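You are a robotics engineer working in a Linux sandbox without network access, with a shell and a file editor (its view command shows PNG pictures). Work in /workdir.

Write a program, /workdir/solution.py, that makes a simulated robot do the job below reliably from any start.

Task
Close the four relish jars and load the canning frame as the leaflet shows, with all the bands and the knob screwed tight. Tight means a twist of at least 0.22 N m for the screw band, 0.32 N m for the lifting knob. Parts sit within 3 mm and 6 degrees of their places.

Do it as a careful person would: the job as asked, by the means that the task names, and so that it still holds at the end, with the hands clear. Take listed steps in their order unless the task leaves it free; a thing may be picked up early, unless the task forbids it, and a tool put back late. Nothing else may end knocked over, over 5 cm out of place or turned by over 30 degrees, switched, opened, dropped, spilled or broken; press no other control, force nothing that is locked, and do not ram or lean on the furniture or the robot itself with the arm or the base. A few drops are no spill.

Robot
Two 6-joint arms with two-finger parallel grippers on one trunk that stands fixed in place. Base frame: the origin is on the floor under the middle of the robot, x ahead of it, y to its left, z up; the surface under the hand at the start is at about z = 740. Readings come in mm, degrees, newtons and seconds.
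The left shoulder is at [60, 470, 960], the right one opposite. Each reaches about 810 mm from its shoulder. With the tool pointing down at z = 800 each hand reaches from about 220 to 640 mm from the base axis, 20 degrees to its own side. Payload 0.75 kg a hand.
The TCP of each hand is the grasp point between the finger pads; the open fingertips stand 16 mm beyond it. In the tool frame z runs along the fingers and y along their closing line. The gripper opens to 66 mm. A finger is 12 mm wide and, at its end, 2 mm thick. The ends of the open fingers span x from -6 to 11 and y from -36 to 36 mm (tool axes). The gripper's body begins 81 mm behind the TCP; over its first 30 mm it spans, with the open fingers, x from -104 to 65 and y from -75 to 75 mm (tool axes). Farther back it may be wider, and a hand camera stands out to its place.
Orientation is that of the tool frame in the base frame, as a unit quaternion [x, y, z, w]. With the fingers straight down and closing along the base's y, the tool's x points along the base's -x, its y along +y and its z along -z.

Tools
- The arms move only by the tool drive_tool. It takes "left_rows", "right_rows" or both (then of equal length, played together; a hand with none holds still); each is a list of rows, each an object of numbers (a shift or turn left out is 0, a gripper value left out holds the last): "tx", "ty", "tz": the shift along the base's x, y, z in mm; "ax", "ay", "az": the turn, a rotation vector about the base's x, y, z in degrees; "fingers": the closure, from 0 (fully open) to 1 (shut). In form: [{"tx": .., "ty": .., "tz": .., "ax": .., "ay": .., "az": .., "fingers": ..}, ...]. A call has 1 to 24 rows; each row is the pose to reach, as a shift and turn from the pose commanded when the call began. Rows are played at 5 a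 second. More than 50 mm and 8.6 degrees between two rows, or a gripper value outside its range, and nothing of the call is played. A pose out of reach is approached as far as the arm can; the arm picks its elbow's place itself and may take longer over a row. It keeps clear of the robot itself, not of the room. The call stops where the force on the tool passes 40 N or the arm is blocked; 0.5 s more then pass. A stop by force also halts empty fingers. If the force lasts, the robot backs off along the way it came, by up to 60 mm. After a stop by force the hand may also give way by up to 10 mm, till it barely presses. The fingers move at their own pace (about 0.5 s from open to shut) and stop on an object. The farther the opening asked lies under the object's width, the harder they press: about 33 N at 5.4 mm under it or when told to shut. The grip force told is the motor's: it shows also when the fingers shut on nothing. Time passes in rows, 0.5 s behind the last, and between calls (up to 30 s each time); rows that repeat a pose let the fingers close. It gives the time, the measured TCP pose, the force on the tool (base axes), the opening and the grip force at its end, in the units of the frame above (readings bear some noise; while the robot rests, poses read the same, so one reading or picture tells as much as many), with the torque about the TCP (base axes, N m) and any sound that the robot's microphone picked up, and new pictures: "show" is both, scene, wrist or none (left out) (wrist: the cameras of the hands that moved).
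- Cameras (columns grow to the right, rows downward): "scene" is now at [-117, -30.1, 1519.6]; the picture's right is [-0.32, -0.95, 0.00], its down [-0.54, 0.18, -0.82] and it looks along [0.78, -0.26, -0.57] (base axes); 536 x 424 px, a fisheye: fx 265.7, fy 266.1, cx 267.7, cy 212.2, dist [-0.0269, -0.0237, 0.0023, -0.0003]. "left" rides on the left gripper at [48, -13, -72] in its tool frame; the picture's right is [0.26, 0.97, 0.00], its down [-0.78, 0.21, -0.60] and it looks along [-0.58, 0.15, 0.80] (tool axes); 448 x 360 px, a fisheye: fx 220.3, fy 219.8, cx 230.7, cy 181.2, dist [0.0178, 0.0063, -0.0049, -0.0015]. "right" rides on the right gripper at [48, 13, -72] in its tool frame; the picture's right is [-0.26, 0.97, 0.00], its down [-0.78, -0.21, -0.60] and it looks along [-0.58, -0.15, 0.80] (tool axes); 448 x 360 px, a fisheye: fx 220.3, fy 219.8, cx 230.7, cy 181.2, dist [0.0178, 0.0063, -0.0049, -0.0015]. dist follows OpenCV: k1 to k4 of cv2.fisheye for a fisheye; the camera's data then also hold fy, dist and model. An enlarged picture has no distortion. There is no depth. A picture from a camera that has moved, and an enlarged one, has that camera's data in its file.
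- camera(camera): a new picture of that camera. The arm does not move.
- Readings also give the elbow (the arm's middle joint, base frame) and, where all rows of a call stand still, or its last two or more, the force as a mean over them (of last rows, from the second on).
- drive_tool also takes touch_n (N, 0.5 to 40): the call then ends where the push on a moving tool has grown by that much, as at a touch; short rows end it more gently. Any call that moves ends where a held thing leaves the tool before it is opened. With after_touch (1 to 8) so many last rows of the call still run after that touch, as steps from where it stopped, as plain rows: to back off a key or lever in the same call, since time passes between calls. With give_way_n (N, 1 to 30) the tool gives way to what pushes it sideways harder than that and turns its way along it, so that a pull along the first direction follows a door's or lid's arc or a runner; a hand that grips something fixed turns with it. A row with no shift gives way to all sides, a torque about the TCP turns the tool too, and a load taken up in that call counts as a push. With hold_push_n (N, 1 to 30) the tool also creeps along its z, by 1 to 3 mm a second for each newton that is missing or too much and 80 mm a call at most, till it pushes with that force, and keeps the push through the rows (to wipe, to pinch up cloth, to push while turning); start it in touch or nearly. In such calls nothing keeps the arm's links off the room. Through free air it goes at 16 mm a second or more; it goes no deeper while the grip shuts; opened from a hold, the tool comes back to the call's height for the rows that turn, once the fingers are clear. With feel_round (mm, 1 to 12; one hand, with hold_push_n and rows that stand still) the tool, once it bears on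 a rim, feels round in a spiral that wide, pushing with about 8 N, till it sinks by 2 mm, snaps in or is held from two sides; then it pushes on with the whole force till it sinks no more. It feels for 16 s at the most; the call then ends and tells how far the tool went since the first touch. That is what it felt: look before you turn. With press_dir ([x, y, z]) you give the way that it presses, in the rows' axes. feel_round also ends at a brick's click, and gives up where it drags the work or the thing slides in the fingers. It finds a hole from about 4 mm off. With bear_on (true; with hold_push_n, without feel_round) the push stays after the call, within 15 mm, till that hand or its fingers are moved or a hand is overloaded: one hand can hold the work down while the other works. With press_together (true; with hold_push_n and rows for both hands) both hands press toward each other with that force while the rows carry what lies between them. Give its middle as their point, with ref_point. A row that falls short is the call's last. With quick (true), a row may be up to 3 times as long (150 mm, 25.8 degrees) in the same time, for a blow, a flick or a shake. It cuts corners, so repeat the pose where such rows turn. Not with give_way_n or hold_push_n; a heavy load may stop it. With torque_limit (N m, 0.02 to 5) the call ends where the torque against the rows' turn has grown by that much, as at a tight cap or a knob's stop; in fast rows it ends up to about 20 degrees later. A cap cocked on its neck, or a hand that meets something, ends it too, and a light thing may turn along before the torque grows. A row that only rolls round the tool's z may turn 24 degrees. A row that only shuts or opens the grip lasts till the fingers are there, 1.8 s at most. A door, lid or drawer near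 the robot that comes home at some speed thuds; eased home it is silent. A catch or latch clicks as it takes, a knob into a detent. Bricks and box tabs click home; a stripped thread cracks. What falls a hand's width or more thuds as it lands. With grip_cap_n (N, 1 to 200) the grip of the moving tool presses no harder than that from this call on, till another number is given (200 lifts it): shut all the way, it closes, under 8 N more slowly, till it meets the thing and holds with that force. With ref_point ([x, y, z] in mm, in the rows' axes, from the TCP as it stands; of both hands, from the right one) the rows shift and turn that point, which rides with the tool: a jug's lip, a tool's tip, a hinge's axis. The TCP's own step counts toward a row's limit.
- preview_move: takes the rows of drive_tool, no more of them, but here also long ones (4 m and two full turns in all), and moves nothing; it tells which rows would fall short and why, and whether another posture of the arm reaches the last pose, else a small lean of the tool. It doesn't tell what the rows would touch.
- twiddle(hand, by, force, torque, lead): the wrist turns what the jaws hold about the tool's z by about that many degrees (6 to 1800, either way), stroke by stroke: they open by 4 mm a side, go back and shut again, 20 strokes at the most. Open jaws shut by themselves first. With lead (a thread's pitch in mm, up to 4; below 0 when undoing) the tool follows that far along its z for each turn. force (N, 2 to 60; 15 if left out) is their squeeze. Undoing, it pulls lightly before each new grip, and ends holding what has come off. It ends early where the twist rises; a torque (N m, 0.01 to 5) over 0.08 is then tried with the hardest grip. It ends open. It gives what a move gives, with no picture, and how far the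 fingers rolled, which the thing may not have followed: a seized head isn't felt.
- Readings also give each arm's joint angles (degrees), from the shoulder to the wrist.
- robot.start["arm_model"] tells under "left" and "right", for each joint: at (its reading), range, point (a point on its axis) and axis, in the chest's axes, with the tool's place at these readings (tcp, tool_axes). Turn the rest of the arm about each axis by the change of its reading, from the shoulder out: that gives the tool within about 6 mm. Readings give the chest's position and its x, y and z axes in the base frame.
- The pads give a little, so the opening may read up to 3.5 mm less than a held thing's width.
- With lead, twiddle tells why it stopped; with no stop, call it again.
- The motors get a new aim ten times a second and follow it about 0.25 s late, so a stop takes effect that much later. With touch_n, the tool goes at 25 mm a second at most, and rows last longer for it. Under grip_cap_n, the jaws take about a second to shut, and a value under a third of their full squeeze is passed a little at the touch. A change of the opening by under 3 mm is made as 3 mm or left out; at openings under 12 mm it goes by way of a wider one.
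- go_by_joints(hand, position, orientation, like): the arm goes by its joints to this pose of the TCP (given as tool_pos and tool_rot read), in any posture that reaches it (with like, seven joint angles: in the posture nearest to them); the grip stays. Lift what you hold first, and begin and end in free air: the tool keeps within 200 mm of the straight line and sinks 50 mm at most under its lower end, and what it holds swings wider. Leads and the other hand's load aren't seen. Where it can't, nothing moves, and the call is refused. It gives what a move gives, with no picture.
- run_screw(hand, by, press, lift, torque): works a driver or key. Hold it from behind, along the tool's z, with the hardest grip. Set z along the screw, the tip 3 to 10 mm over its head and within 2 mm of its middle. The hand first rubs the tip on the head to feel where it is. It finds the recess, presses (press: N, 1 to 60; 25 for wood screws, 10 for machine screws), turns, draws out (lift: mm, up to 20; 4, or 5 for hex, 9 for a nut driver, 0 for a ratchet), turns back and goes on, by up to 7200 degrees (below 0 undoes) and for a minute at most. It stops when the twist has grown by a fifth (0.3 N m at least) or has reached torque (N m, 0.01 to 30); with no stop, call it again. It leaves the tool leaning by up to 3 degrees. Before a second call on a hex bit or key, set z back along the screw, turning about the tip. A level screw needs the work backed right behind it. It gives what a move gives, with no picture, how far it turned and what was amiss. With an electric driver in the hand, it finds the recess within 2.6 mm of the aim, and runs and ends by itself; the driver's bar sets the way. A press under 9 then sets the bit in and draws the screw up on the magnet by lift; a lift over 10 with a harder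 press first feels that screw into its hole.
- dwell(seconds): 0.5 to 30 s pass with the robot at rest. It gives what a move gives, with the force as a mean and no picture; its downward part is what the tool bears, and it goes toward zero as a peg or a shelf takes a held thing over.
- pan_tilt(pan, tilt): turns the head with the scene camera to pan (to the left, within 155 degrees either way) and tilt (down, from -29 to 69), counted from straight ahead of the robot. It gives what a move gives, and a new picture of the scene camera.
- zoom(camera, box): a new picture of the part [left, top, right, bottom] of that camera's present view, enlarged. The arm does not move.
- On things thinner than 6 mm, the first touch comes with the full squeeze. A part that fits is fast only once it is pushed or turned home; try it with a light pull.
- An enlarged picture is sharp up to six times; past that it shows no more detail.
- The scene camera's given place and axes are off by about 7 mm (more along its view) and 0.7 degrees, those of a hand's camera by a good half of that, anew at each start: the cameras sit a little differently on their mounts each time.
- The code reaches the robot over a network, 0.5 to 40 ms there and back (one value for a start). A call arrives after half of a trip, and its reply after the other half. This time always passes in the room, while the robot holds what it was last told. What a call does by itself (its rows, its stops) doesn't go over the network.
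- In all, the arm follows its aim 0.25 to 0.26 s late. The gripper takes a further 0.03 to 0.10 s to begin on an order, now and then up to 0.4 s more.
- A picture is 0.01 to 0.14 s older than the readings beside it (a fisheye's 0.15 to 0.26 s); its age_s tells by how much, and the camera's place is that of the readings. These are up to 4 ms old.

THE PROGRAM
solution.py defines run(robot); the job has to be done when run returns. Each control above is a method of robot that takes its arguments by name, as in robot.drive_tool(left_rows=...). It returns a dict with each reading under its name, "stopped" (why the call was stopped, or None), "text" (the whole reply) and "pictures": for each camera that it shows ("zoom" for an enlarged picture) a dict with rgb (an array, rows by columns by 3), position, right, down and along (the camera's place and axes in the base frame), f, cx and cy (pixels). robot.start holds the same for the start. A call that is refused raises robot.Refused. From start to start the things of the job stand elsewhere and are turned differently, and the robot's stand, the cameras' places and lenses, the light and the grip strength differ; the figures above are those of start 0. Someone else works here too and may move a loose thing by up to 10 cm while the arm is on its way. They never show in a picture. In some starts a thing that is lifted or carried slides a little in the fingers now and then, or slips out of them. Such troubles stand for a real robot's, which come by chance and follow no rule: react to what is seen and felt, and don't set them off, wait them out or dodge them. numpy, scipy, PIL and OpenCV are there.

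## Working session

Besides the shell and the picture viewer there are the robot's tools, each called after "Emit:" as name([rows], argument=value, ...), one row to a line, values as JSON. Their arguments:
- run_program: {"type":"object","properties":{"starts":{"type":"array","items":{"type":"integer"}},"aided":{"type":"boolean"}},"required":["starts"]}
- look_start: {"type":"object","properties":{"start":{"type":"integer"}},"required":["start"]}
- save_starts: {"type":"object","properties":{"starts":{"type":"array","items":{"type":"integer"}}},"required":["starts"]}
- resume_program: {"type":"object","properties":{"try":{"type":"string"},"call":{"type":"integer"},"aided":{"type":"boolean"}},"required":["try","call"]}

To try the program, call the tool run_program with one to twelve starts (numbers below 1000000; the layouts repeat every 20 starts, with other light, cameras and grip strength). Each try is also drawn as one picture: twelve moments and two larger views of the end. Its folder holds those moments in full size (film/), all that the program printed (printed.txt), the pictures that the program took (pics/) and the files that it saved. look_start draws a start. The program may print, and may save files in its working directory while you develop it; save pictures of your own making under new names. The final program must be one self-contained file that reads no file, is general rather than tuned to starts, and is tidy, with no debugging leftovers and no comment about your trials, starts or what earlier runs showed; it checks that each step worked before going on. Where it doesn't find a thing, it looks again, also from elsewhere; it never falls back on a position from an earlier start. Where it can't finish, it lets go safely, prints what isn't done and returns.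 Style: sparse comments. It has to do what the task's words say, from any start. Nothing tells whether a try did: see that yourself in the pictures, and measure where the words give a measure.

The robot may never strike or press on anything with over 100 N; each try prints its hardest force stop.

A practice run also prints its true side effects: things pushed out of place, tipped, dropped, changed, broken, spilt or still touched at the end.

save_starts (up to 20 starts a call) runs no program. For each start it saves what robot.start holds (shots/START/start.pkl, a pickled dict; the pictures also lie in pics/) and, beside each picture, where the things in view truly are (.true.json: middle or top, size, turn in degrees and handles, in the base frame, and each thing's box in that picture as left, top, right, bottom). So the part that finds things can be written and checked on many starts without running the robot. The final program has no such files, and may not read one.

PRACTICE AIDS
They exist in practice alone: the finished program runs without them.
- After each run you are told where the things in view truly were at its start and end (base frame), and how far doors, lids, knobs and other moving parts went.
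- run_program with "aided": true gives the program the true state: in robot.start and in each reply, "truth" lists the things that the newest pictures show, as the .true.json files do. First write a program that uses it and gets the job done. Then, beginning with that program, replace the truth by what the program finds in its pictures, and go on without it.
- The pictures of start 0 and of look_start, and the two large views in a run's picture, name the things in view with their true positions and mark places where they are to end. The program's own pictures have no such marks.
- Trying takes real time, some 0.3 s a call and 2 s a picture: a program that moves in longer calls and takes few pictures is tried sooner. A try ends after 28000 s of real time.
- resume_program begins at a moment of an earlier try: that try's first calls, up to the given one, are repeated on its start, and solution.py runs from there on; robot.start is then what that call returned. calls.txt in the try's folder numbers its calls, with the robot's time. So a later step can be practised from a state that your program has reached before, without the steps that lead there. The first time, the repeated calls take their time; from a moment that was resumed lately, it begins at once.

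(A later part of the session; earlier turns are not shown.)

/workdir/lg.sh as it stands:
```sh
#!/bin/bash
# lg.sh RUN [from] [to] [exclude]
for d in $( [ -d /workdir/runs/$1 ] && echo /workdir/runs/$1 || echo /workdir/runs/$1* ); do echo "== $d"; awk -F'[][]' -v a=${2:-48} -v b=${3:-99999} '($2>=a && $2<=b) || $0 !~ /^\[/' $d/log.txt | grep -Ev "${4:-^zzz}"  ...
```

Emit:
run_program(starts=[120,121,122,123,124,127,128,129,130,135,137,138], aided=true)

```text
start 120: the program ran to its end; ended at 2417 s after 1897 calls; force stops 0; side effects: none; picture: runs/076_start120/film.png
truly, at the start (base frame, mm): canning frame base middle [576.0, -3.0, 799.0], turned -94.0 degrees; jar spacer plate middle [566.0, 228.0, 765.0], turned 8.0 degrees; corn relish jar middle [646.0, 394.0, 778.0], turned 3.0 degrees; sealing ring middle [405.0, 196.0, 746.0], turned -91.0 degrees; jar lid middle [409.0, -175.0, 746.0], turned -101.0 degrees; corn relish jar middle [524.0, 381.0, 778.0], turned -29.0 degrees; sealing ring middle [401.0, 89.0, 747.0], turned -90.0 degrees; jar lid middle [419.0, -286.0, 746.0], turned -86.0 degrees; corn relish jar middle [420.0, 412.0, 778.0], turned -178.0 degrees; sealing ring middle [429.0, -4.0, 750.0], turned -94.0 degrees; jar lid middle [654.0, -450.0, 746.0], turned 117.0 degrees; corn relish jar middle [729.0, 354.0, 778.0], turned 92.0 degrees; sealing ring middle [407.0, -88.0, 746.0], turned -92.0 degrees; jar lid middle [399.0, -519.0, 746.0], turned -151.0 degrees; hold-down cross middle [618.0, -231.0, 749.0], turned -93.0 degrees; screw band middle [499.0, -150.0, 749.0], turned 108.0 degrees
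truly, at the end (base frame, mm): canning frame base middle [486.0, 405.0, 799.0], turned -86.0 degrees; jar spacer plate middle [486.0, 404.0, 771.0], turned 4.0 degrees; corn relish jar middle [531.0, 366.0, 784.0], turned 147.0 degrees; sealing ring middle [448.0, 361.0, 820.0], turned 102.0 degrees; jar lid middle [449.0, 361.0, 822.0], turned 55.0 degrees; corn relish jar middle [443.0, 443.0, 784.0], turned 122.0 degrees; sealing ring middle [530.0, 366.0, 820.0], turned 31.0 degrees; jar lid middle [531.0, 366.0, 822.0], turned 65.0 degrees; corn relish jar middle [449.0, 361.0, 784.0], turned 10.0 degrees; sealing ring middle [442.0, 443.0, 820.0], turned 80.0 degrees; sealing ring middle [525.0, 449.0, 820.0], turned 126.0 degrees; jar lid middle [526.0, 449.0, 822.0], turned 13.0 degrees; hold-down cross middle [487.0, 405.0, 839.0], turned -86.0 degrees; screw band middle [449.0, 361.0, 821.0], turned -146.0 degrees; screw band middle [531.0, 366.0, 821.0], turned 152.0 degrees; screw band middle [443.0, 443.0, 821.0], turned 78.0 degrees
393 trouble the jar does not go in
last knob1 real 4036

start 121: the program ran to its end; ended at 2447 s after 1863 calls; force stops 1, the hardest at 42 N; side effects: none; picture: runs/076_start121/film.png
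truly, at the start (base frame, mm): canning frame base middle [569.0, -65.0, 799.0], turned 173.0 degrees; jar spacer plate middle [606.0, 143.0, 765.0], turned -91.0 degrees; corn relish jar middle [685.0, 301.0, 778.0], turned 83.0 degrees; sealing ring middle [453.0, 145.0, 746.0], turned -110.0 degrees; jar lid middle [406.0, -210.0, 746.0], turned 161.0 degrees; corn relish jar middle [556.0, 288.0, 778.0], turned 78.0 degrees; sealing ring middle [404.0, 22.0, 748.0], turned -88.0 degrees; jar lid middle [602.0, -497.0, 746.0], turned 77.0 degrees; corn relish jar middle [557.0, 378.0, 778.0], turned 162.0 degrees; sealing ring middle [419.0, -42.0, 750.0], turned -90.0 degrees; jar lid middle [404.0, -369.0, 746.0], turned -84.0 degrees; corn relish jar middle [461.0, 252.0, 778.0], turned 85.0 degrees; sealing ring middle [426.0, -136.0, 747.0], turned -87.0 degrees; jar lid middle [474.0, -460.0, 746.0], turned -26.0 degrees; hold-down cross middle [628.0, -252.0, 749.0], turned -96.0 degrees; screw band middle [508.0, -225.0, 749.0], turned 78.0 degrees
truly, at the end (base frame, mm): canning frame base middle [500.0, 320.0, 799.0], turned -175.0 degrees; jar spacer plate middle [500.0, 320.0, 771.0], turned -85.0 degrees; corn relish jar middle [538.0, 364.0, 784.0], turned -82.0 degrees; sealing ring middle [455.0, 357.0, 820.0], turned 32.0 degrees; jar lid middle [456.0, 356.0, 822.0], turned -29.0 degrees; corn relish jar middle [462.0, 274.0, 784.0], turned -99.0 degrees; sealing ring middle [538.0, 364.0, 820.0], turned 16.0 degrees; jar lid middle [462.0, 274.0, 822.0], turned -61.0 degrees; corn relish jar middle [544.0, 284.0, 784.0], turned 31.0 degrees; sealing ring middle [544.0, 284.0, 820.0], turned -170.0 degrees; jar lid middle [538.0, 364.0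, 822.0], turned -174.0 degrees; corn relish jar middle [455.0, 357.0, 784.0], turned -101.0 degrees; sealing ring middle [462.0, 275.0, 820.0], turned -47.0 degrees; jar lid middle [545.0, 284.0, 822.0], turned -102.0 degrees; hold-down cross middle [501.0, 320.0, 839.0], turned -85.0 degrees; screw band middle [455.0, 357.0, 821.0], turned 169.0 degrees
316 trouble the base is not where it was
541 trouble the ring does not lie in the fingers as it should
last knob1 real 4145

start 122: the program ran to its end; ended at 499 s after 372 calls; force stops 0; side effects: none; picture: runs/076_start122/film.png
truly, at the start (base frame, mm): canning frame base middle [556.0, -20.0, 799.0], turned -95.0 degrees; jar spacer plate middle [578.0, 177.0, 765.0], turned -83.0 degrees; corn relish jar middle [726.0, 339.0, 778.0], turned 140.0 degrees; sealing ring middle [430.0, 224.0, 742.0], turned -100.0 degrees; jar lid middle [405.0, -494.0, 746.0], turned -99.0 degrees; corn relish jar middle [495.0, 443.0, 778.0], turned 149.0 degrees; sealing ring middle [425.0, 87.0, 750.0], turned -90.0 degrees; jar lid middle [526.0, -505.0, 746.0], turned 17.0 degrees; corn relish jar middle [603.0, 322.0, 778.0], turned -8.0 degrees; sealing ring middle [425.0, 9.0, 750.0], turned -90.0 degrees; jar lid middle [439.0, -377.0, 746.0], turned 67.0 degrees; corn relish jar middle [417.0, 334.0, 778.0], turned -170.0 degrees; sealing ring middle [423.0, -66.0, 750.0], turned -84.0 degrees; jar lid middle [490.0, -254.0, 746.0], turned 4.0 degrees; hold-down cross middle [630.0, -230.0, 749.0], turned -90.0 degrees; screw band middle [403.0, -171.0, 749.0], turned -19.0 degrees
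truly, at the end (base frame, mm): canning frame base middle [518.0, 348.0, 799.0], turned -87.0 degrees; jar spacer plate middle [518.0, 348.0, 771.0], turned -86.0 degrees; corn relish jar middle [598.0, 158.0, 768.0], turned -167.0 degrees; sealing ring middle [430.0, 224.0, 742.0], turned -100.0 degrees; jar lid middle [405.0, -494.0, 746.0], turned -99.0 degrees; corn relish jar middle [560.0, 309.0, 784.0], turned -80.0 degrees; sealing ring middle [425.0, 87.0, 750.0], turned -90.0 degrees; jar lid middle [526.0, -505.0, 746.0], turned 17.0 degrees; corn relish jar middle [480.0, 305.0, 784.0], turned 25.0 degrees; sealing ring middle [425.0, 9.0, 750.0], turned -90.0 degrees; jar lid middle [439.0, -377.0, 746.0], turned 67.0 degrees; corn relish jar middle [475.0, 386.0, 784.0], turned -156.0 degrees; sealing ring middle [423.0, -66.0, 750.0], turned -84.0 degrees; jar lid middle [490.0, -254.0, 746.0], turned 4.0 degrees; hold-down cross middle [630.0, -230.0, 749.0], turned -90.0 degrees; screw band middle [403.0, -171.0, 749.0], turned -19.0 degrees
270 trouble the base is not where it was
315 trouble stopped in row 9 (left hand): the held thing left the tool; the commanded pose is now the measured one
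329 trouble the jar is out of reach
336 trouble the jar is out of reach
340 trouble the jar is out of reach
344 trouble the jar is out of reach
348 trouble the jar is out of reach
352 trouble the jar is out of reach
356 trouble the jar is out of reach
360 trouble the jar is out of reach
364 trouble the jar is out of reach
368 trouble the jar is out of reach
372 trouble the jar is out of reach
 seat, steepest=0 if norm((seat() - arm.shoulder)[:2]) < 570 else 35)
    ~~~~~~~~~~^^^^^^^^^^^^^^^^^^^^^^^^^^^^^^^^^^^^^^^^^^^^^^^^^^^^^^^^^^^^^^^^^^^^^^^^^^^
  File "solution.py", line 1704, in fetch
    raise Trouble(f"the {part.kind} is out of reach")
<run_path>.Trouble: the jar is out of reach

last jar3 real 856

start 123: the program ran to its end; ended at 2427 s after 1886 calls; force stops 0; side effects: none; picture: runs/076_start123/film.png
truly, at the start (base frame, mm): canning frame base middle [614.0, 28.0, 799.0], turned -91.0 degrees; jar spacer plate middle [605.0, 242.0, 765.0], turned -96.0 degrees; corn relish jar middle [742.0, 272.0, 778.0], turned 84.0 degrees; sealing ring middle [422.0, 270.0, 742.0], turned -91.0 degrees; jar lid middle [412.0, -107.0, 746.0], turned -50.0 degrees; corn relish jar middle [523.0, 504.0, 778.0], turned 55.0 degrees; sealing ring middle [430.0, 163.0, 750.0], turned -90.0 degrees; jar lid middle [410.0, -211.0, 746.0], turned -44.0 degrees; corn relish jar middle [631.0, 431.0, 778.0], turned 70.0 degrees; sealing ring middle [463.0, 65.0, 742.0], turned -94.0 degrees; jar lid middle [425.0, -310.0, 746.0], turned 161.0 degrees; corn relish jar middle [428.0, 436.0, 778.0], turned -165.0 degrees; sealing ring middle [425.0, -22.0, 750.0], turned -86.0 degrees; jar lid middle [629.0, -325.0, 746.0], turned 93.0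 degrees; hold-down cross middle [621.0, -144.0, 749.0], turned -89.0 degrees; screw band middle [497.0, -114.0, 749.0], turned 76.0 degrees
truly, at the end (base frame, mm): canning frame base middle [529.0, 424.0, 799.0], turned -90.0 degrees; jar spacer plate middle [529.0, 423.0, 771.0], turned -90.0 degrees; sealing ring middle [488.0, 466.0, 820.0], turned 72.0 degrees; jar lid middle [488.0, 466.0, 822.0], turned 161.0 degrees; corn relish jar middle [488.0, 382.0, 784.0], turned -127.0 degrees; sealing ring middle [571.0, 382.0, 820.0], turned 147.0 degrees; jar lid middle [571.0, 383.0, 822.0], turned 166.0 degrees; corn relish jar middle [571.0, 382.0, 784.0], turned 122.0 degrees; sealing ring middle [489.0, 382.0, 820.0], turned 45.0 degrees; jar lid middle [489.0, 383.0, 822.0], turned 43.0 degrees; corn relish jar middle [488.0, 465.0, 784.0], turned -14.0 degrees; sealing ring middle [570.0, 465.0, 820.0], turned 85.0 degrees; hold-down cross middle [529.0, 424.0, 839.0], turned 0.0 degrees; screw band middle [488.0, 465.0, 821.0], turned 149.0 degrees; screw band middle [571.0, 382.0, 821.0], turned -168.0 degrees; screw band middle [571.0, 465.0, 821.0], turned 61.0 degrees
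last knob1 real 4378

start 124: the program ran to its end; ended at 2360 s after 1827 calls; force stops 0; side effects: none; picture: runs/076_start124/film.png
truly, at the start (base frame, mm): canning frame base middle [605.0, 70.0, 799.0], turned -90.0 degrees; jar spacer plate middle [578.0, 262.0, 765.0], turned -95.0 degrees; corn relish jar middle [752.0, 353.0, 778.0], turned 116.0 degrees; sealing ring middle [426.0, 260.0, 750.0], turned -101.0 degrees; jar lid middle [705.0, -297.0, 746.0], turned 180.0 degrees; corn relish jar middle [673.0, 523.0, 778.0], turned -173.0 degrees; sealing ring middle [404.0, 183.0, 748.0], turned -87.0 degrees; jar lid middle [496.0, -141.0, 746.0], turned 95.0 degrees; corn relish jar middle [439.0, 446.0, 778.0], turned 119.0 degrees; sealing ring middle [422.0, 94.0, 750.0], turned -88.0 degrees; jar lid middle [418.0, -388.0, 746.0], turned 93.0 degrees; corn relish jar middle [554.0, 450.0, 778.0], turned -135.0 degrees; sealing ring middle [425.0, 31.0, 750.0], turned -90.0 degrees; jar lid middle [415.0, -218.0, 746.0], turned -95.0 degrees; hold-down cross middle [620.0, -116.0, 749.0], turned -89.0 degrees; screw band middle [616.0, -323.0, 749.0], turned -36.0 degrees
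truly, at the end (base frame, mm): canning frame base middle [517.0, 409.0, 799.0], turned -91.0 degrees; jar spacer plate middle [517.0, 409.0, 771.0], turned -92.0 degrees; sealing ring middle [476.0, 451.0, 820.0], turned -2.0 degrees; corn relish jar middle [557.0, 366.0, 784.0], turned -40.0 degrees; sealing ring middle [557.0, 366.0, 820.0], turned 103.0 degrees; jar lid middle [476.0, 451.0, 822.0], turned -87.0 degrees; corn relish jar middle [476.0, 451.0, 784.0], turned -111.0 degrees; sealing ring middle [475.0, 368.0, 820.0], turned 25.0 degrees; jar lid middle [560.0, 449.0, 822.0], turned -131.0 degrees; corn relish jar middle [475.0, 368.0, 784.0], turned 6.0 degrees; sealing ring middle [560.0, 448.0, 820.0], turned 113.0 degrees; jar lid middle [556.0, 366.0, 822.0], turned -161.0 degrees; hold-down cross middle [517.0, 409.0, 839.0], turned -2.0 degrees; screw band middle [560.0, 449.0, 821.0], turned 106.0 degrees; screw band middle [476.0, 451.0, 821.0], turned -44.0 degrees; screw band middle [557.0, 366.0, 821.0], turned -154.0 degrees
69 trouble the plate is not where it was
last knob1 real 3929

start 127: the program ran to its end; ended at 2285 s after 1837 calls; force stops 0; side effects: none; picture: runs/076_start127/film.png
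truly, at the start (base frame, mm): canning frame base middle [582.0, 68.0, 799.0], turned -109.0 degrees; jar spacer plate middle [612.0, 299.0, 765.0], turned -87.0 degrees; corn relish jar middle [737.0, 431.0, 778.0], turned -175.0 degrees; sealing ring middle [439.0, 318.0, 742.0], turned -87.0 degrees; jar lid middle [395.0, -87.0, 746.0], turned 64.0 degrees; corn relish jar middle [437.0, 517.0, 778.0], turned 26.0 degrees; sealing ring middle [447.0, 227.0, 748.0], turned -88.0 degrees; jar lid middle [492.0, -294.0, 746.0], turned 84.0 degrees; corn relish jar middle [442.0, 405.0, 778.0], turned 39.0 degrees; sealing ring middle [408.0, 110.0, 749.0], turned -87.0 degrees; jar lid middle [420.0, -264.0, 746.0], turned -74.0 degrees; corn relish jar middle [679.0, 532.0, 778.0], turned -92.0 degrees; sealing ring middle [403.0, 6.0, 746.0], turned -95.0 degrees; jar lid middle [443.0, -389.0, 746.0], turned -91.0 degrees; hold-down cross middle [628.0, -132.0, 749.0], turned -85.0 degrees; screw band middle [723.0, -309.0, 749.0], turned 158.0 degrees
truly, at the end (base frame, mm): canning frame base middle [524.0, 457.0, 799.0], turned -113.0 degrees; jar spacer plate middle [523.0, 457.0, 771.0], turned -113.0 degrees; corn relish jar middle [544.0, 402.0, 784.0], turned 49.0 degrees; sealing ring middle [469.0, 435.0, 820.0], turned 53.0 degrees; jar lid middle [469.0, 435.0, 822.0], turned -116.0 degrees; corn relish jar middle [469.0, 435.0, 784.0], turned 161.0 degrees; sealing ring middle [577.0, 479.0, 820.0], turned 118.0 degrees; jar lid middle [503.0, 511.0, 822.0], turned -63.0 degrees; corn relish jar middle [503.0, 511.0, 784.0], turned 166.0 degrees; sealing ring middle [502.0, 511.0, 820.0], turned 135.0 degrees; jar lid middle [577.0, 479.0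, 822.0], turned 130.0 degrees; sealing ring middle [544.0, 403.0, 820.0], turned 18.0 degrees; jar lid middle [544.0, 403.0, 822.0], turned 133.0 degrees; hold-down cross middle [524.0, 458.0, 839.0], turned -23.0 degrees; screw band middle [503.0, 511.0, 821.0], turned -68.0 degrees; screw band middle [469.0, 435.0, 821.0], turned -175.0 degrees
120 trouble the plate does not sit as it should
last knob1 real 3936

start 128: the program ran to its end; ended at 987 s after 770 calls; force stops 0; side effects: none; picture: runs/076_start128/film.png
truly, at the start (base frame, mm): canning frame base middle [591.0, -68.0, 799.0], turned -86.0 degrees; jar spacer plate middle [576.0, 154.0, 765.0], turned -79.0 degrees; corn relish jar middle [487.0, 307.0, 778.0], turned 37.0 degrees; sealing ring middle [424.0, 158.0, 747.0], turned -89.0 degrees; jar lid middle [430.0, -292.0, 746.0], turned -80.0 degrees; corn relish jar middle [636.0, 339.0, 778.0], turned -53.0 degrees; sealing ring middle [427.0, 46.0, 750.0], turned -94.0 degrees; jar lid middle [485.0, -410.0, 746.0], turned 166.0 degrees; corn relish jar middle [733.0, 304.0, 778.0], turned 26.0 degrees; sealing ring middle [425.0, -41.0, 750.0], turned -90.0 degrees; jar lid middle [393.0, -395.0, 746.0], turned 54.0 degrees; corn relish jar middle [400.0, 301.0, 778.0], turned -172.0 degrees; sealing ring middle [405.0, -137.0, 746.0], turned -91.0 degrees; jar lid middle [620.0, -577.0, 746.0], turned -69.0 degrees; hold-down cross middle [624.0, -258.0, 749.0], turned -83.0 degrees; screw band middle [503.0, -221.0, 749.0], turned 94.0 degrees
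truly, at the end (base frame, mm): canning frame base middle [463.0, 237.0, 799.0], turned -99.0 degrees; jar spacer plate middle [463.0, 236.0, 771.0], turned 171.0 degrees; corn relish jar middle [428.0, 283.0, 784.0], turned 36.0 degrees; sealing ring middle [414.0, 203.0, 820.0], turned -67.0 degrees; jar lid middle [430.0, -292.0, 746.0], turned -80.0 degrees; corn relish jar middle [496.0, 189.0, 784.0], turned -164.0 degrees; sealing ring middle [496.0, 189.0, 820.0], turned -104.0 degrees; jar lid middle [485.0, -410.0, 746.0], turned 166.0 degrees; corn relish jar middle [510.0, 269.0, 784.0], turned 119.0 degrees; sealing ring middle [429.0, 283.0, 820.0], turned -98.0 degrees; jar lid middle [393.0, -395.0, 746.0], turned 54.0 degrees; corn relish jar middle [415.0, 203.0, 784.0], turned -133.0 degrees; sealing ring middle [533.0, 286.0, 796.0], turned -60.0 degrees; jar lid middle [620.0, -577.0, 746.0], turned -69.0 degrees; hold-down cross middle [624.0, -258.0, 749.0], turned -83.0 degrees; screw band middle [503.0, -221.0, 749.0], turned 94.0 degrees
617 trouble stopped in row 5 (left hand): the held thing left the tool; the commanded pose is now the measured one
643 trouble the ring is not where it was
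669 trouble the ring is not where it was
694 trouble the ring is not where it was
719 trouble the ring is not where it was
729 trouble the ring is not where it was
743 trouble the ring is out of reach
750 trouble the ring is out of reach
754 trouble the ring is out of reach
758 trouble the ring is out of reach
762 trouble the ring is out of reach
766 trouble the ring is out of reach
770 trouble the ring is out of reach
~~~~~~~~~^^
  File "solution.py", line 2023, in place_ring
    self.fetch(self.candidates("ring"), seat, 10)
    ~~~~~~~~~~^^^^^^^^^^^^^^^^^^^^^^^^^^^^^^^^^^^
  File "solution.py", line 1704, in fetch
    raise Trouble(f"the {part.kind} is out of reach")
<run_path>.Trouble: the ring is out of reach

last ring3 real 1510

start 129: the program ran to its end; ended at 2544 s after 2024 calls; force stops 0; side effects: none; picture: runs/076_start129/film.png
truly, at the start (base frame, mm): canning frame base middle [584.0, -16.0, 799.0], turned -95.0 degrees; jar spacer plate middle [607.0, 175.0, 765.0], turned -89.0 degrees; corn relish jar middle [701.0, 411.0, 778.0], turned -49.0 degrees; sealing ring middle [442.0, 209.0, 746.0], turned -91.0 degrees; jar lid middle [430.0, -381.0, 746.0], turned -112.0 degrees; corn relish jar middle [460.0, 327.0, 778.0], turned -12.0 degrees; sealing ring middle [447.0, 82.0, 748.0], turned -92.0 degrees; jar lid middle [413.0, -300.0, 746.0], turned 52.0 degrees; corn relish jar middle [471.0, 440.0, 778.0], turned -162.0 degrees; sealing ring middle [424.0, 15.0, 750.0], turned -85.0 degrees; corn relish jar middle [585.0, 425.0, 778.0], turned -91.0 degrees; sealing ring middle [425.0, -52.0, 750.0], turned -93.0 degrees; jar lid middle [598.0, -494.0, 746.0], turned 34.0 degrees; hold-down cross middle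 [631.0, -220.0, 749.0], turned -91.0 degrees; screw band middle [414.0, -168.0, 749.0], turned 52.0 degrees; screw band middle [521.0, -229.0, 749.0], turned 94.0 degrees
truly, at the end (base frame, mm): canning frame base middle [516.0, 346.0, 799.0], turned -100.0 degrees; jar spacer plate middle [515.0, 347.0, 771.0], turned -100.0 degrees; sealing ring middle [563.0, 380.0, 820.0], turned 76.0 degrees; jar lid middle [484.0, 395.0, 822.0], turned 28.0 degrees; corn relish jar middle [484.0, 395.0, 784.0], turned 135.0 degrees; sealing ring middle [484.0, 395.0, 820.0], turned 72.0 degrees; jar lid middle [563.0, 380.0, 822.0], turned -157.0 degrees; corn relish jar middle [467.0, 313.0, 784.0], turned -23.0 degrees; sealing ring middle [467.0, 314.0, 820.0], turned 21.0 degrees; corn relish jar middle [550.0, 299.0, 784.0], turned 135.0 degrees; sealing ring middle [550.0, 299.0, 820.0], turned 82.0 degrees; jar lid middle [467.0, 313.0, 822.0], turned -151.0 degrees; hold-down cross middle [515.0, 346.0, 839.0], turned -101.0 degrees; screw band middle [563.0, 380.0, 821.0], turned 153.0 degrees; screw band middle [484.0, 395.0, 821.0], turned 172.0 degrees; screw band middle [550.0, 299.0, 821.0], turned 107.0 degrees
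last knob1 real 4403

start 130: the program ran to its end; ended at 2224 s after 1786 calls; force stops 0; side effects: none; picture: runs/076_start130/film.png
truly, at the start (base frame, mm): canning frame base middle [602.0, 86.0, 799.0], turned -97.0 degrees; jar spacer plate middle [597.0, 297.0, 765.0], turned -85.0 degrees; corn relish jar middle [653.0, 525.0, 778.0], turned -162.0 degrees; sealing ring middle [425.0, 265.0, 750.0], turned -90.0 degrees; jar lid middle [413.0, -45.0, 746.0], turned -108.0 degrees; corn relish jar middle [418.0, 443.0, 778.0], turned -24.0 degrees; sealing ring middle [423.0, 200.0, 750.0], turned -83.0 degrees; jar lid middle [714.0, -253.0, 746.0], turned 87.0 degrees; corn relish jar middle [551.0, 439.0, 778.0], turned 64.0 degrees; sealing ring middle [419.0, 123.0, 750.0], turned -88.0 degrees; jar lid middle [402.0, -279.0, 746.0], turned 154.0 degrees; corn relish jar middle [452.0, 335.0, 778.0], turned 9.0 degrees; sealing ring middle [406.0, 53.0, 748.0], turned -85.0 degrees; jar lid middle [636.0, -337.0, 746.0], turned 162.0 degrees; hold-down cross middle [637.0, -106.0, 749.0], turned -92.0 degrees; screw band middle [486.0, -72.0, 749.0], turned 88.0 degrees
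truly, at the end (base frame, mm): canning frame base middle [526.0, 405.0, 799.0], turned -93.0 degrees; jar spacer plate middle [527.0, 405.0, 771.0], turned -93.0 degrees; sealing ring middle [566.0, 362.0, 820.0], turned -25.0 degrees; jar lid middle [565.0, 363.0, 822.0], turned 13.0 degrees; corn relish jar middle [565.0, 363.0, 784.0], turned 25.0 degrees; sealing ring middle [483.0, 365.0, 820.0], turned 71.0 degrees; corn relish jar middle [483.0, 365.0, 784.0], turned -133.0 degrees; sealing ring middle [488.0, 447.0, 820.0], turned 133.0 degrees; jar lid middle [488.0, 447.0, 822.0], turned -17.0 degrees; corn relish jar middle [488.0, 447.0, 784.0], turned 159.0 degrees; sealing ring middle [571.0, 444.0, 820.0], turned 132.0 degrees; jar lid middle [571.0, 445.0, 822.0], turned 30.0 degrees; hold-down cross middle [527.0, 405.0, 839.0], turned -3.0 degrees; screw band middle [565.0, 363.0, 821.0], turned 113.0 degrees; screw band middle [483.0, 365.0, 821.0], turned 27.0 degrees; screw band middle [571.0, 444.0, 821.0], turned -67.0 degrees
last knob1 real 3890

start 135: the program ran to its end; ended at 2198 s after 1732 calls; force stops 0; side effects: none; picture: runs/076_start135/film.png
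truly, at the start (base frame, mm): canning frame base middle [558.0, 29.0, 799.0], turned -3.0 degrees; jar spacer plate middle [612.0, 235.0, 765.0], turned -90.0 degrees; corn relish jar middle [700.0, 446.0, 778.0], turned 152.0 degrees; sealing ring middle [477.0, 267.0, 742.0], turned -108.0 degrees; jar lid middle [412.0, -85.0, 746.0], turned -159.0 degrees; corn relish jar middle [590.0, 387.0, 778.0], turned 171.0 degrees; sealing ring middle [407.0, 137.0, 749.0], turned -86.0 degrees; jar lid middle [431.0, -168.0, 746.0], turned -2.0 degrees; corn relish jar middle [442.0, 459.0, 778.0], turned -57.0 degrees; sealing ring middle [425.0, 59.0, 750.0], turned -90.0 degrees; jar lid middle [398.0, -258.0, 746.0], turned 1.0 degrees; corn relish jar middle [470.0, 351.0, 778.0], turned 117.0 degrees; sealing ring middle [421.0, -10.0, 750.0], turned -92.0 degrees; jar lid middle [473.0, -462.0, 746.0], turned 159.0 degrees; hold-down cross middle [617.0, -159.0, 749.0], turned -86.0 degrees; screw band middle [505.0, -115.0, 749.0], turned 90.0 degrees
truly, at the end (base frame, mm): canning frame base middle [522.0, 419.0, 799.0], turned -9.0 degrees; jar spacer plate middle [521.0, 418.0, 771.0], turned -99.0 degrees; sealing ring middle [487.0, 466.0, 820.0], turned 79.0 degrees; jar lid middle [487.0, 466.0, 822.0], turned 20.0 degrees; corn relish jar middle [475.0, 383.0, 784.0], turned -25.0 degrees; sealing ring middle [474.0, 384.0, 820.0], turned 134.0 degrees; jar lid middle [475.0, 384.0, 822.0], turned -156.0 degrees; corn relish jar middle [555.0, 371.0, 784.0], turned -123.0 degrees; sealing ring middle [556.0, 371.0, 820.0], turned 53.0 degrees; jar lid middle [555.0, 371.0, 822.0], turned -104.0 degrees; corn relish jar middle [487.0, 466.0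, 784.0], turned -97.0 degrees; sealing ring middle [570.0, 453.0, 820.0], turned 91.0 degrees; jar lid middle [569.0, 453.0, 822.0], turned 85.0 degrees; hold-down cross middle [522.0, 418.0, 839.0], turned -8.0 degrees; screw band middle [487.0, 466.0, 821.0], turned 174.0 degrees; screw band middle [475.0, 383.0, 821.0], turned 167.0 degrees
461 trouble the ring is not where it was
last knob1 real 3875

start 137: the program ran to its end; ended at 2353 s after 1811 calls; force stops 0; side effects: none; picture: runs/076_start137/film.png
truly, at the start (base frame, mm): canning frame base middle [611.0, -22.0, 799.0], turned -88.0 degrees; jar spacer plate middle [581.0, 173.0, 765.0], turned -6.0 degrees; corn relish jar middle [490.0, 315.0, 778.0], turned -94.0 degrees; sealing ring middle [407.0, 167.0, 749.0], turned -91.0 degrees; jar lid middle [497.0, -221.0, 746.0], turned -85.0 degrees; corn relish jar middle [735.0, 312.0, 778.0], turned 172.0 degrees; sealing ring middle [445.0, 86.0, 748.0], turned -84.0 degrees; jar lid middle [405.0, -146.0, 746.0], turned -128.0 degrees; corn relish jar middle [575.0, 330.0, 778.0], turned -178.0 degrees; sealing ring middle [442.0, 19.0, 749.0], turned -91.0 degrees; jar lid middle [402.0, -317.0, 746.0], turned -62.0 degrees; corn relish jar middle [388.0, 306.0, 778.0], turned 71.0 degrees; sealing ring middle [445.0, -65.0, 748.0], turned -84.0 degrees; jar lid middle [404.0, -490.0, 746.0], turned 94.0 degrees; hold-down cross middle [630.0, -230.0, 749.0], turned -90.0 degrees; screw band middle [713.0, -397.0, 749.0], turned 31.0 degrees
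truly, at the end (base frame, mm): canning frame base middle [516.0, 327.0, 799.0], turned -86.0 degrees; jar spacer plate middle [516.0, 327.0, 771.0], turned -86.0 degrees; corn relish jar middle [472.0, 365.0, 784.0], turned 50.0 degrees; sealing ring middle [479.0, 283.0, 820.0], turned 133.0 degrees; jar lid middle [472.0, 365.0, 822.0], turned 84.0 degrees; sealing ring middle [472.0, 365.0, 820.0], turned -4.0 degrees; jar lid middle [479.0, 283.0, 822.0], turned 49.0 degrees; corn relish jar middle [560.0, 289.0, 784.0], turned -37.0 degrees; sealing ring middle [554.0, 370.0, 820.0], turned 155.0 degrees; jar lid middle [554.0, 370.0, 822.0], turned 80.0 degrees; corn relish jar middle [479.0, 283.0, 784.0], turned -83.0 degrees; sealing ring middle [560.0, 289.0, 820.0], turned 77.0 degrees; jar lid middle [560.0, 288.0, 822.0], turned -115.0 degrees; hold-down cross middle [516.0, 327.0, 839.0], turned -86.0 degrees; screw band middle [472.0, 365.0, 821.0], turned 136.0 degrees; screw band middle [560.0, 289.0, 821.0], turned -8.0 degrees
182 trouble the jar is not where it was
last knob1 real 3923

start 138: the program ran to its end; ended at 2556 s after 1943 calls; force stops 0; side effects: none; picture: runs/076_start138/film.png
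truly, at the start (base frame, mm): canning frame base middle [567.0, -32.0, 799.0], turned -87.0 degrees; jar spacer plate middle [580.0, 192.0, 765.0], turned 115.0 degrees; corn relish jar middle [743.0, 244.0, 778.0], turned -1.0 degrees; sealing ring middle [425.0, 165.0, 750.0], turned -90.0 degrees; jar lid middle [406.0, -282.0, 746.0], turned -119.0 degrees; corn relish jar middle [559.0, 394.0, 778.0], turned -73.0 degrees; sealing ring middle [404.0, 92.0, 748.0], turned -95.0 degrees; jar lid middle [400.0, -189.0, 746.0], turned -60.0 degrees; corn relish jar middle [703.0, 435.0, 778.0], turned -170.0 degrees; sealing ring middle [425.0, 9.0, 750.0], turned -90.0 degrees; jar lid middle [529.0, -365.0, 746.0], turned -109.0 degrees; corn relish jar middle [452.0, 395.0, 778.0], turned -117.0 degrees; sealing ring middle [409.0, -95.0, 746.0], turned -80.0 degrees; jar lid middle [549.0, -516.0, 746.0], turned 84.0 degrees; hold-down cross middle [629.0, -225.0, 749.0], turned -92.0 degrees; screw band middle [501.0, -165.0, 749.0], turned 87.0 degrees
truly, at the end (base frame, mm): canning frame base middle [518.0, 326.0, 799.0], turned -82.0 degrees; jar spacer plate middle [518.0, 325.0, 771.0], turned 98.0 degrees; sealing ring middle [473.0, 361.0, 820.0], turned 82.0 degrees; jar lid middle [483.0, 281.0, 822.0], turned 10.0 degrees; corn relish jar middle [483.0, 280.0, 784.0], turned 103.0 degrees; sealing ring middle [483.0, 280.0, 820.0], turned 80.0 degrees; jar lid middle [473.0, 362.0, 822.0], turned 134.0 degrees; corn relish jar middle [564.0, 291.0, 784.0], turned 103.0 degrees; sealing ring middle [564.0, 291.0, 820.0], turned 71.0 degrees; jar lid middle [564.0, 291.0, 822.0], turned 124.0 degrees; corn relish jar middle [472.0, 361.0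, 784.0], turned 33.0 degrees; sealing ring middle [555.0, 371.0, 820.0], turned 75.0 degrees; hold-down cross middle [518.0, 326.0, 839.0], turned 7.0 degrees; screw band middle [472.0, 361.0, 821.0], turned 151.0 degrees; screw band middle [483.0, 280.0, 821.0], turned 138.0 degrees; screw band middle [564.0, 291.0, 821.0], turned 174.0 degrees
253 trouble stopped in row 5 (left hand): the held thing left the tool; the commanded pose is now the measured one
307 trouble the jar is not where it was
461 trouble the fingers missed the ring
659 trouble the lid is not where it was
856 trouble stopped in row 10 (left hand): the held thing left the tool; the commanded pose is now the measured one
last knob1 real 4344
```

```bash
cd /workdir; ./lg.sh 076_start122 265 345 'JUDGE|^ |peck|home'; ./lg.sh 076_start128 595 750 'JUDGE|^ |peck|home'
```

```text
== /workdir/runs/076_start122
[265] dragged [1.7 -5. 0.1] [9.4 -5. 0.5]
[266] dragged [-0.3 -2.4 0. ] [6.5 -5.7 0.6]
[270] m base 0.36 [0.1 2.2 0.8 0.8] err [10.7 -6.3 0.8] yaw -11.1
[270] TROUBLE the base is not where it was ['place_jar', 'drag', 'look_at_frame', 'look']
[277] stock [1, 4, 4, 1, 4, 1, 4, 1]
[277] fetch jar [731.7 341.2 740. ] left False G(0,30,0,0)
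[280] m jar 0.96 [-0.1 0. -0.2 -2.1] err [3.3 3.3 -0.7]
[282] m jar 0.89 [0.1 -0.2 1.4 -3.3] err [3.4 3. 0.9]
[286] at grasp jar G(0,30,0,0) [-1. -0.7 0.3] [-6.9 1.9 0.8]
[289] grip jar 0.80 [-1. 1.4 1.4 0.1] err [3. 2.4 1.7] tilt 1/1 [26.9 1.5 52.5]
[289] grip jar 0.81 [-1. 1.4 1.5 0.1] err [3. 2.4 1.7] tilt 1/1 [26.9 1.5 52.5]
[296] set down jar [0.2 -1.2 1.6] [-5.5 0.5 8.4]
[299] fetch jar [547.5 208.6 740. ] left True G(-30,0,0,0)
[301] m jar 0.86 [-0.3 -0.3 0.5 -3.9] err [3.4 2.1 -0. ]
[303] m jar 0.87 [-0.2 0.1 1. 0.7] err [3.2 2.3 0.5]
[308] at grasp jar G(-30,0,0,0) [0.2 0.5 -1. ] [-4.4 1.9 0.7]
[311] grip jar 0.85 [2.3 -0.1 3.8 0.3] err [3. 2.6 1.3] tilt 1/1 [1. 1. 55.1]
[311] grip jar 0.84 [2.3 -0.1 3.9 0.4] err [3. 2.6 1.3] tilt 1/1 [1. 1. 55.1]
[313] grip jar 0.82 [-0.3 -0.1 0.2 0. ] err [3.1 1.6 1. ] tilt 2/1 [1.2 0.9 55. ]
[313] grip jar 0.82 [-0.3 -0.1 0.2 -0.1] err [3.1 1.6 1. ] tilt 2/1 [1.2 0.9 55. ]
[314] m base 0.81 [0.4 -0.5 1.2 0.1] err [2.9 3.3 1.2] yaw 0.3 | held 0.84 [-0.2 0.1 -0.4] err [2.9 1.6 0.6] tilt 2/1
[315] STOP stopped in row 9 (left hand): the held thing left the tool; the commanded pose is now the md one None
[315] TEXT stopped in row 9 (left hand): the held thing left the tool; the commanded pose is now the md one
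[315] TROUBLE stopped in row 9 (left hand): the held thing left the tool; the commanded pose is now the md one ['place_jar', 'bring', 'sight_from', 'travel', 'follow', 'follow', 'drive', 'dr
[322] stock [1, 3, 4, 1, 4, 1, 4, 1]
[329] HUNT jar [576.8 267.7 881.6] 0.79 [591.4 194.8 769.9] tilt 91 err [1.7 0.2 1.4] tilt 91/90
[329] TROUBLE the jar is out of reach ['place_jar', 'fetch']
[336] stock [1, 4, 4, 1, 4, 1, 4, 1]
[336] TROUBLE the jar is out of reach ['place_jar', 'fetch']
[340] stock [1, 4, 4, 1, 4, 1, 4, 1]
[340] TROUBLE the jar is out of reach ['place_jar', 'fetch']
[344] stock [1, 4, 4, 1, 4, 1, 4, 1]
[344] TROUBLE the jar is out of reach ['place_jar', 'fetch']
<run_path>.Trouble: the jar is out of reach

== /workdir/runs/076_start128
[599] set down ring [0.8 -0.5 0.6] [-5.5 4.5 7.8]
[602] fetch ring [493.5 124.5 740. ] left True G(-45,0,0,-90)
[604] m ring 0.98 [-0.3 -0.5 -0.9 0. ] err [-0.9 6.2 -0.9] tilt 1/0
[606] m ring 0.99 [0.1 -0.2 1.9 0. ] err [-0.8 6. 1. ] tilt 1/0
[611] at grasp ring G(-45,0,0,-90) [-0.1 0. -0.2] [-3.1 1.2 3.2]
[614] grip ring 0.99 [1.5 -0.4 -0.9 -0. ] err [0.2 5.6 0.6] tilt 3/0 [1.7 22.4 16.9]
[614] grip ring 0.99 [1.4 -0.5 -0.4 -0. ] err [0. 5.6 1.1] tilt 3/0 [1.7 22.3 16.4]
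[617] STOP stopped in row 5 (left hand): the held thing left the tool; the commanded pose is now the md one None
[617] TEXT stopped in row 5 (left hand): the held thing left the tool; the commanded pose is now the md one
[617] TROUBLE stopped in row 5 (left hand): the held thing left the tool; the commanded pose is now the md one ['place_ring', 'bring', 'sight_from', 'travel', 'follow', 'follow', 'drive', 'd
[624] stock [1, 4, 4, 1, 4, 1, 4, 1]
[624] drag [514.4 336.1 740. ] [-40. 0. 0.] left G(-15,0,0,0) [array([-40., 0., 0.])]
[627] m base 0.78 [0.1 -0.3 0.1 0.6] err [-3.7 5.7 0.1] yaw 1.5
[629] m base 0.78 [0.4 -0.7 0.2 0.3] err [-3.5 5. 0.2] yaw 1.8
[634] at grasp base G(-15,0,0,0) [-0.6 0.1 -0.3] [0.9 -0.7 1.2]
[636] dragged [4.5 2.4 0.3] [11.3 -1.9 -2.9]
[637] dragged [-0.3 1.5 0.2] [4.4 1.1 -3.9]
[641] m base 0.78 [-0.3 -0.8 0.4 -1.3] err [-3.3 5.9 0.4] yaw 1.6
[641] fetch ring [624.5 427. 745.5] left True G(-30,0,0,-90)
[643] m ring 0.00 [0. -0. -0. 0.] 
[643] TROUBLE the ring is not where it was ['place_ring', 'fetch', 'take', 'close_on', '<lambda>', 'look']
[650] stock [1, 4, 4, 1, 4, 1, 4, 1]
[650] drag [474.5 339.9 740. ] [20. -60. 0.] left G(-15,0,0,0) [array([20., -60., 0.])]
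[653] m base 0.77 [-0.5 -0.5 -0.1 0.6] err [-3.1 6.1 -0.1] yaw 1.5
[655] m base 0.75 [0.3 -0.4 0.3 0.2] err [-3. 5.8 0.3] yaw 1.6
[660] at grasp base G(-15,0,0,0) [0.4 0.1 -0.4] [1.5 -0.3 2.7]
[662] dragged [1.7 9.2 -0.1] [-8.2 9. 3.9]
[663] dragged [0.5 2.5 0.1] [-1.5 6.9 -1.2]
[667] m base 0.46 [-1.9 -4.8 0.4 -4.4] err [0.9 6.3 0.4] yaw 4.3
[667] fetch ring [583.5 429.4 745.3] left True G(15,0,0,-90)
[669] m ring 0.00 [-0. 0. -0. -0.] 
[669] TROUBLE the ring is not where it was ['place_ring', 'fetch', 'take', 'close_on', '<lambda>', 'look']
[676] stock [1, 4, 4, 1, 4, 1, 4, 1]
[676] drag [495.1 283.2 740. ] [-40. 10. 0.] left G(-45,0,0,0) [array([-40., 10., 0.])]
[679] m base 0.79 [-0.6 0.5 -0.2 0.5] err [-2.4 7.3 -0.2] yaw 0.8
[681] m base 0.80 [-0.1 -0.7 0.2 0. ] err [-2.7 6.6 0.2] yaw 0.8
[686] at grasp base G(-45,0,0,0) [-0.4 0.6 -0.7] [0.5 -0.5 2.6]
[688] dragged [4. -0.6 0.4] [11.1 -3.2 -2.4]
[688] dragged [4. -0.6 0.4] [11.1 -3.2 -2.4]
[692] m base 0.80 [-0.8 0.7 0.7 -0.7] err [-2.5 5.9 0.7] yaw 1.1
[692] fetch ring [613.2 359.8 745.4] left True G(-45,0,0,-90)
[694] m ring 0.00 [0. 0. 0. 0.] 
[694] TROUBLE the ring is not where it was ['place_ring', 'fetch', 'take', 'close_on', '<lambda>', 'look']
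[701] stock [1, 4, 4, 1, 4, 1, 4, 1]
[701] drag [459.9 293.4 740. ] [0. -50. 0.] left G(-60,0,0,0) [array([0., -50., 0.])]
[704] m base 0.81 [0.2 1.6 -0.5 -0.1] err [-1.8 6.5 -0.5] yaw 0.7
[706] m base 0.78 [0.1 -0.4 -0.1 0. ] err [-1.6 6.2 -0.1] yaw 0.7
[710] at grasp base G(-60,0,0,0) [-0. 0.7 0.2] [-1. 0.6 1.1]
[712] dragged [3.3 10.8 -0. ] [-3.7 8.6 1.2]
[713] dragged [0.7 -0.5 -0.1] [3.1 3.9 4.3]
[717] m base 0.79 [-0.1 0.2 0.1 -0.5] err [-1.1 7. 0.1] yaw 1.1
[717] fetch ring [575.6 369.7 745.5] left True G(-60,0,0,-90)
[719] m ring 0.00 [0. -0. 0. -0.] 
[719] TROUBLE the ring is not where it was ['place_ring', 'fetch', 'take', 'close_on', '<lambda>', 'look']
[726] stock [1, 4, 4, 1, 4, 1, 4, 1]
[726] fetch ring [578.2 315. 745.5] left True G(105,0,0,-90)
[729] m ring 0.00 [2.6 0.9 -0.2 0. ] 
[729] TROUBLE the ring is not where it was ['place_ring', 'fetch', 'take', 'close_on', '<lambda>', 'look']
[736] stock [1, 4, 4, 1, 3, 1, 4, 1]
[743] HUNT ring [578.2 315.5 747.5] 0.95 [527.8 290.2 797.1] tilt 84 err [-3.5 5.2 1.4] tilt 84/84
[743] TROUBLE the ring is out of reach ['place_ring', 'fetch']
[750] stock [1, 4, 4, 1, 4, 1, 4, 1]
[750] TROUBLE the ring is out of reach ['place_ring', 'fetch']
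<run_path>.Trouble: the ring is out of reach
```

```bash
cd /workdir && ls runs/076_start128/dbg | awk '$0>="0735"' ; ls runs/076_start122/dbg | awk '$0>="0311"'; python - <<'E'
import cv2,glob,numpy as np
fs=sorted(glob.glob('runs/076_start128/dbg/0743*'))+sorted(glob.glob('runs/076_start122/dbg/0329*'))
ims=[cv2.resize(cv2.imread(f),(420,420)) for f in fs]
ims+=[ims[0]*0]*(-len(ims)%3)
cv2.imwrite('tmp/a.png',np.vstack([np.hstack(ims[i:i+3]) for i in range(0,len(ims),3)]))
E
```

```text
0743_hunt0.jpg
0743_hunt1.jpg
0743_hunt2.jpg
0311_grip_jar.jpg
0313_grip_jar.jpg
0314_measure_base.jpg
0329_hunt0.jpg
0329_hunt1.jpg
0329_hunt2.jpg
```

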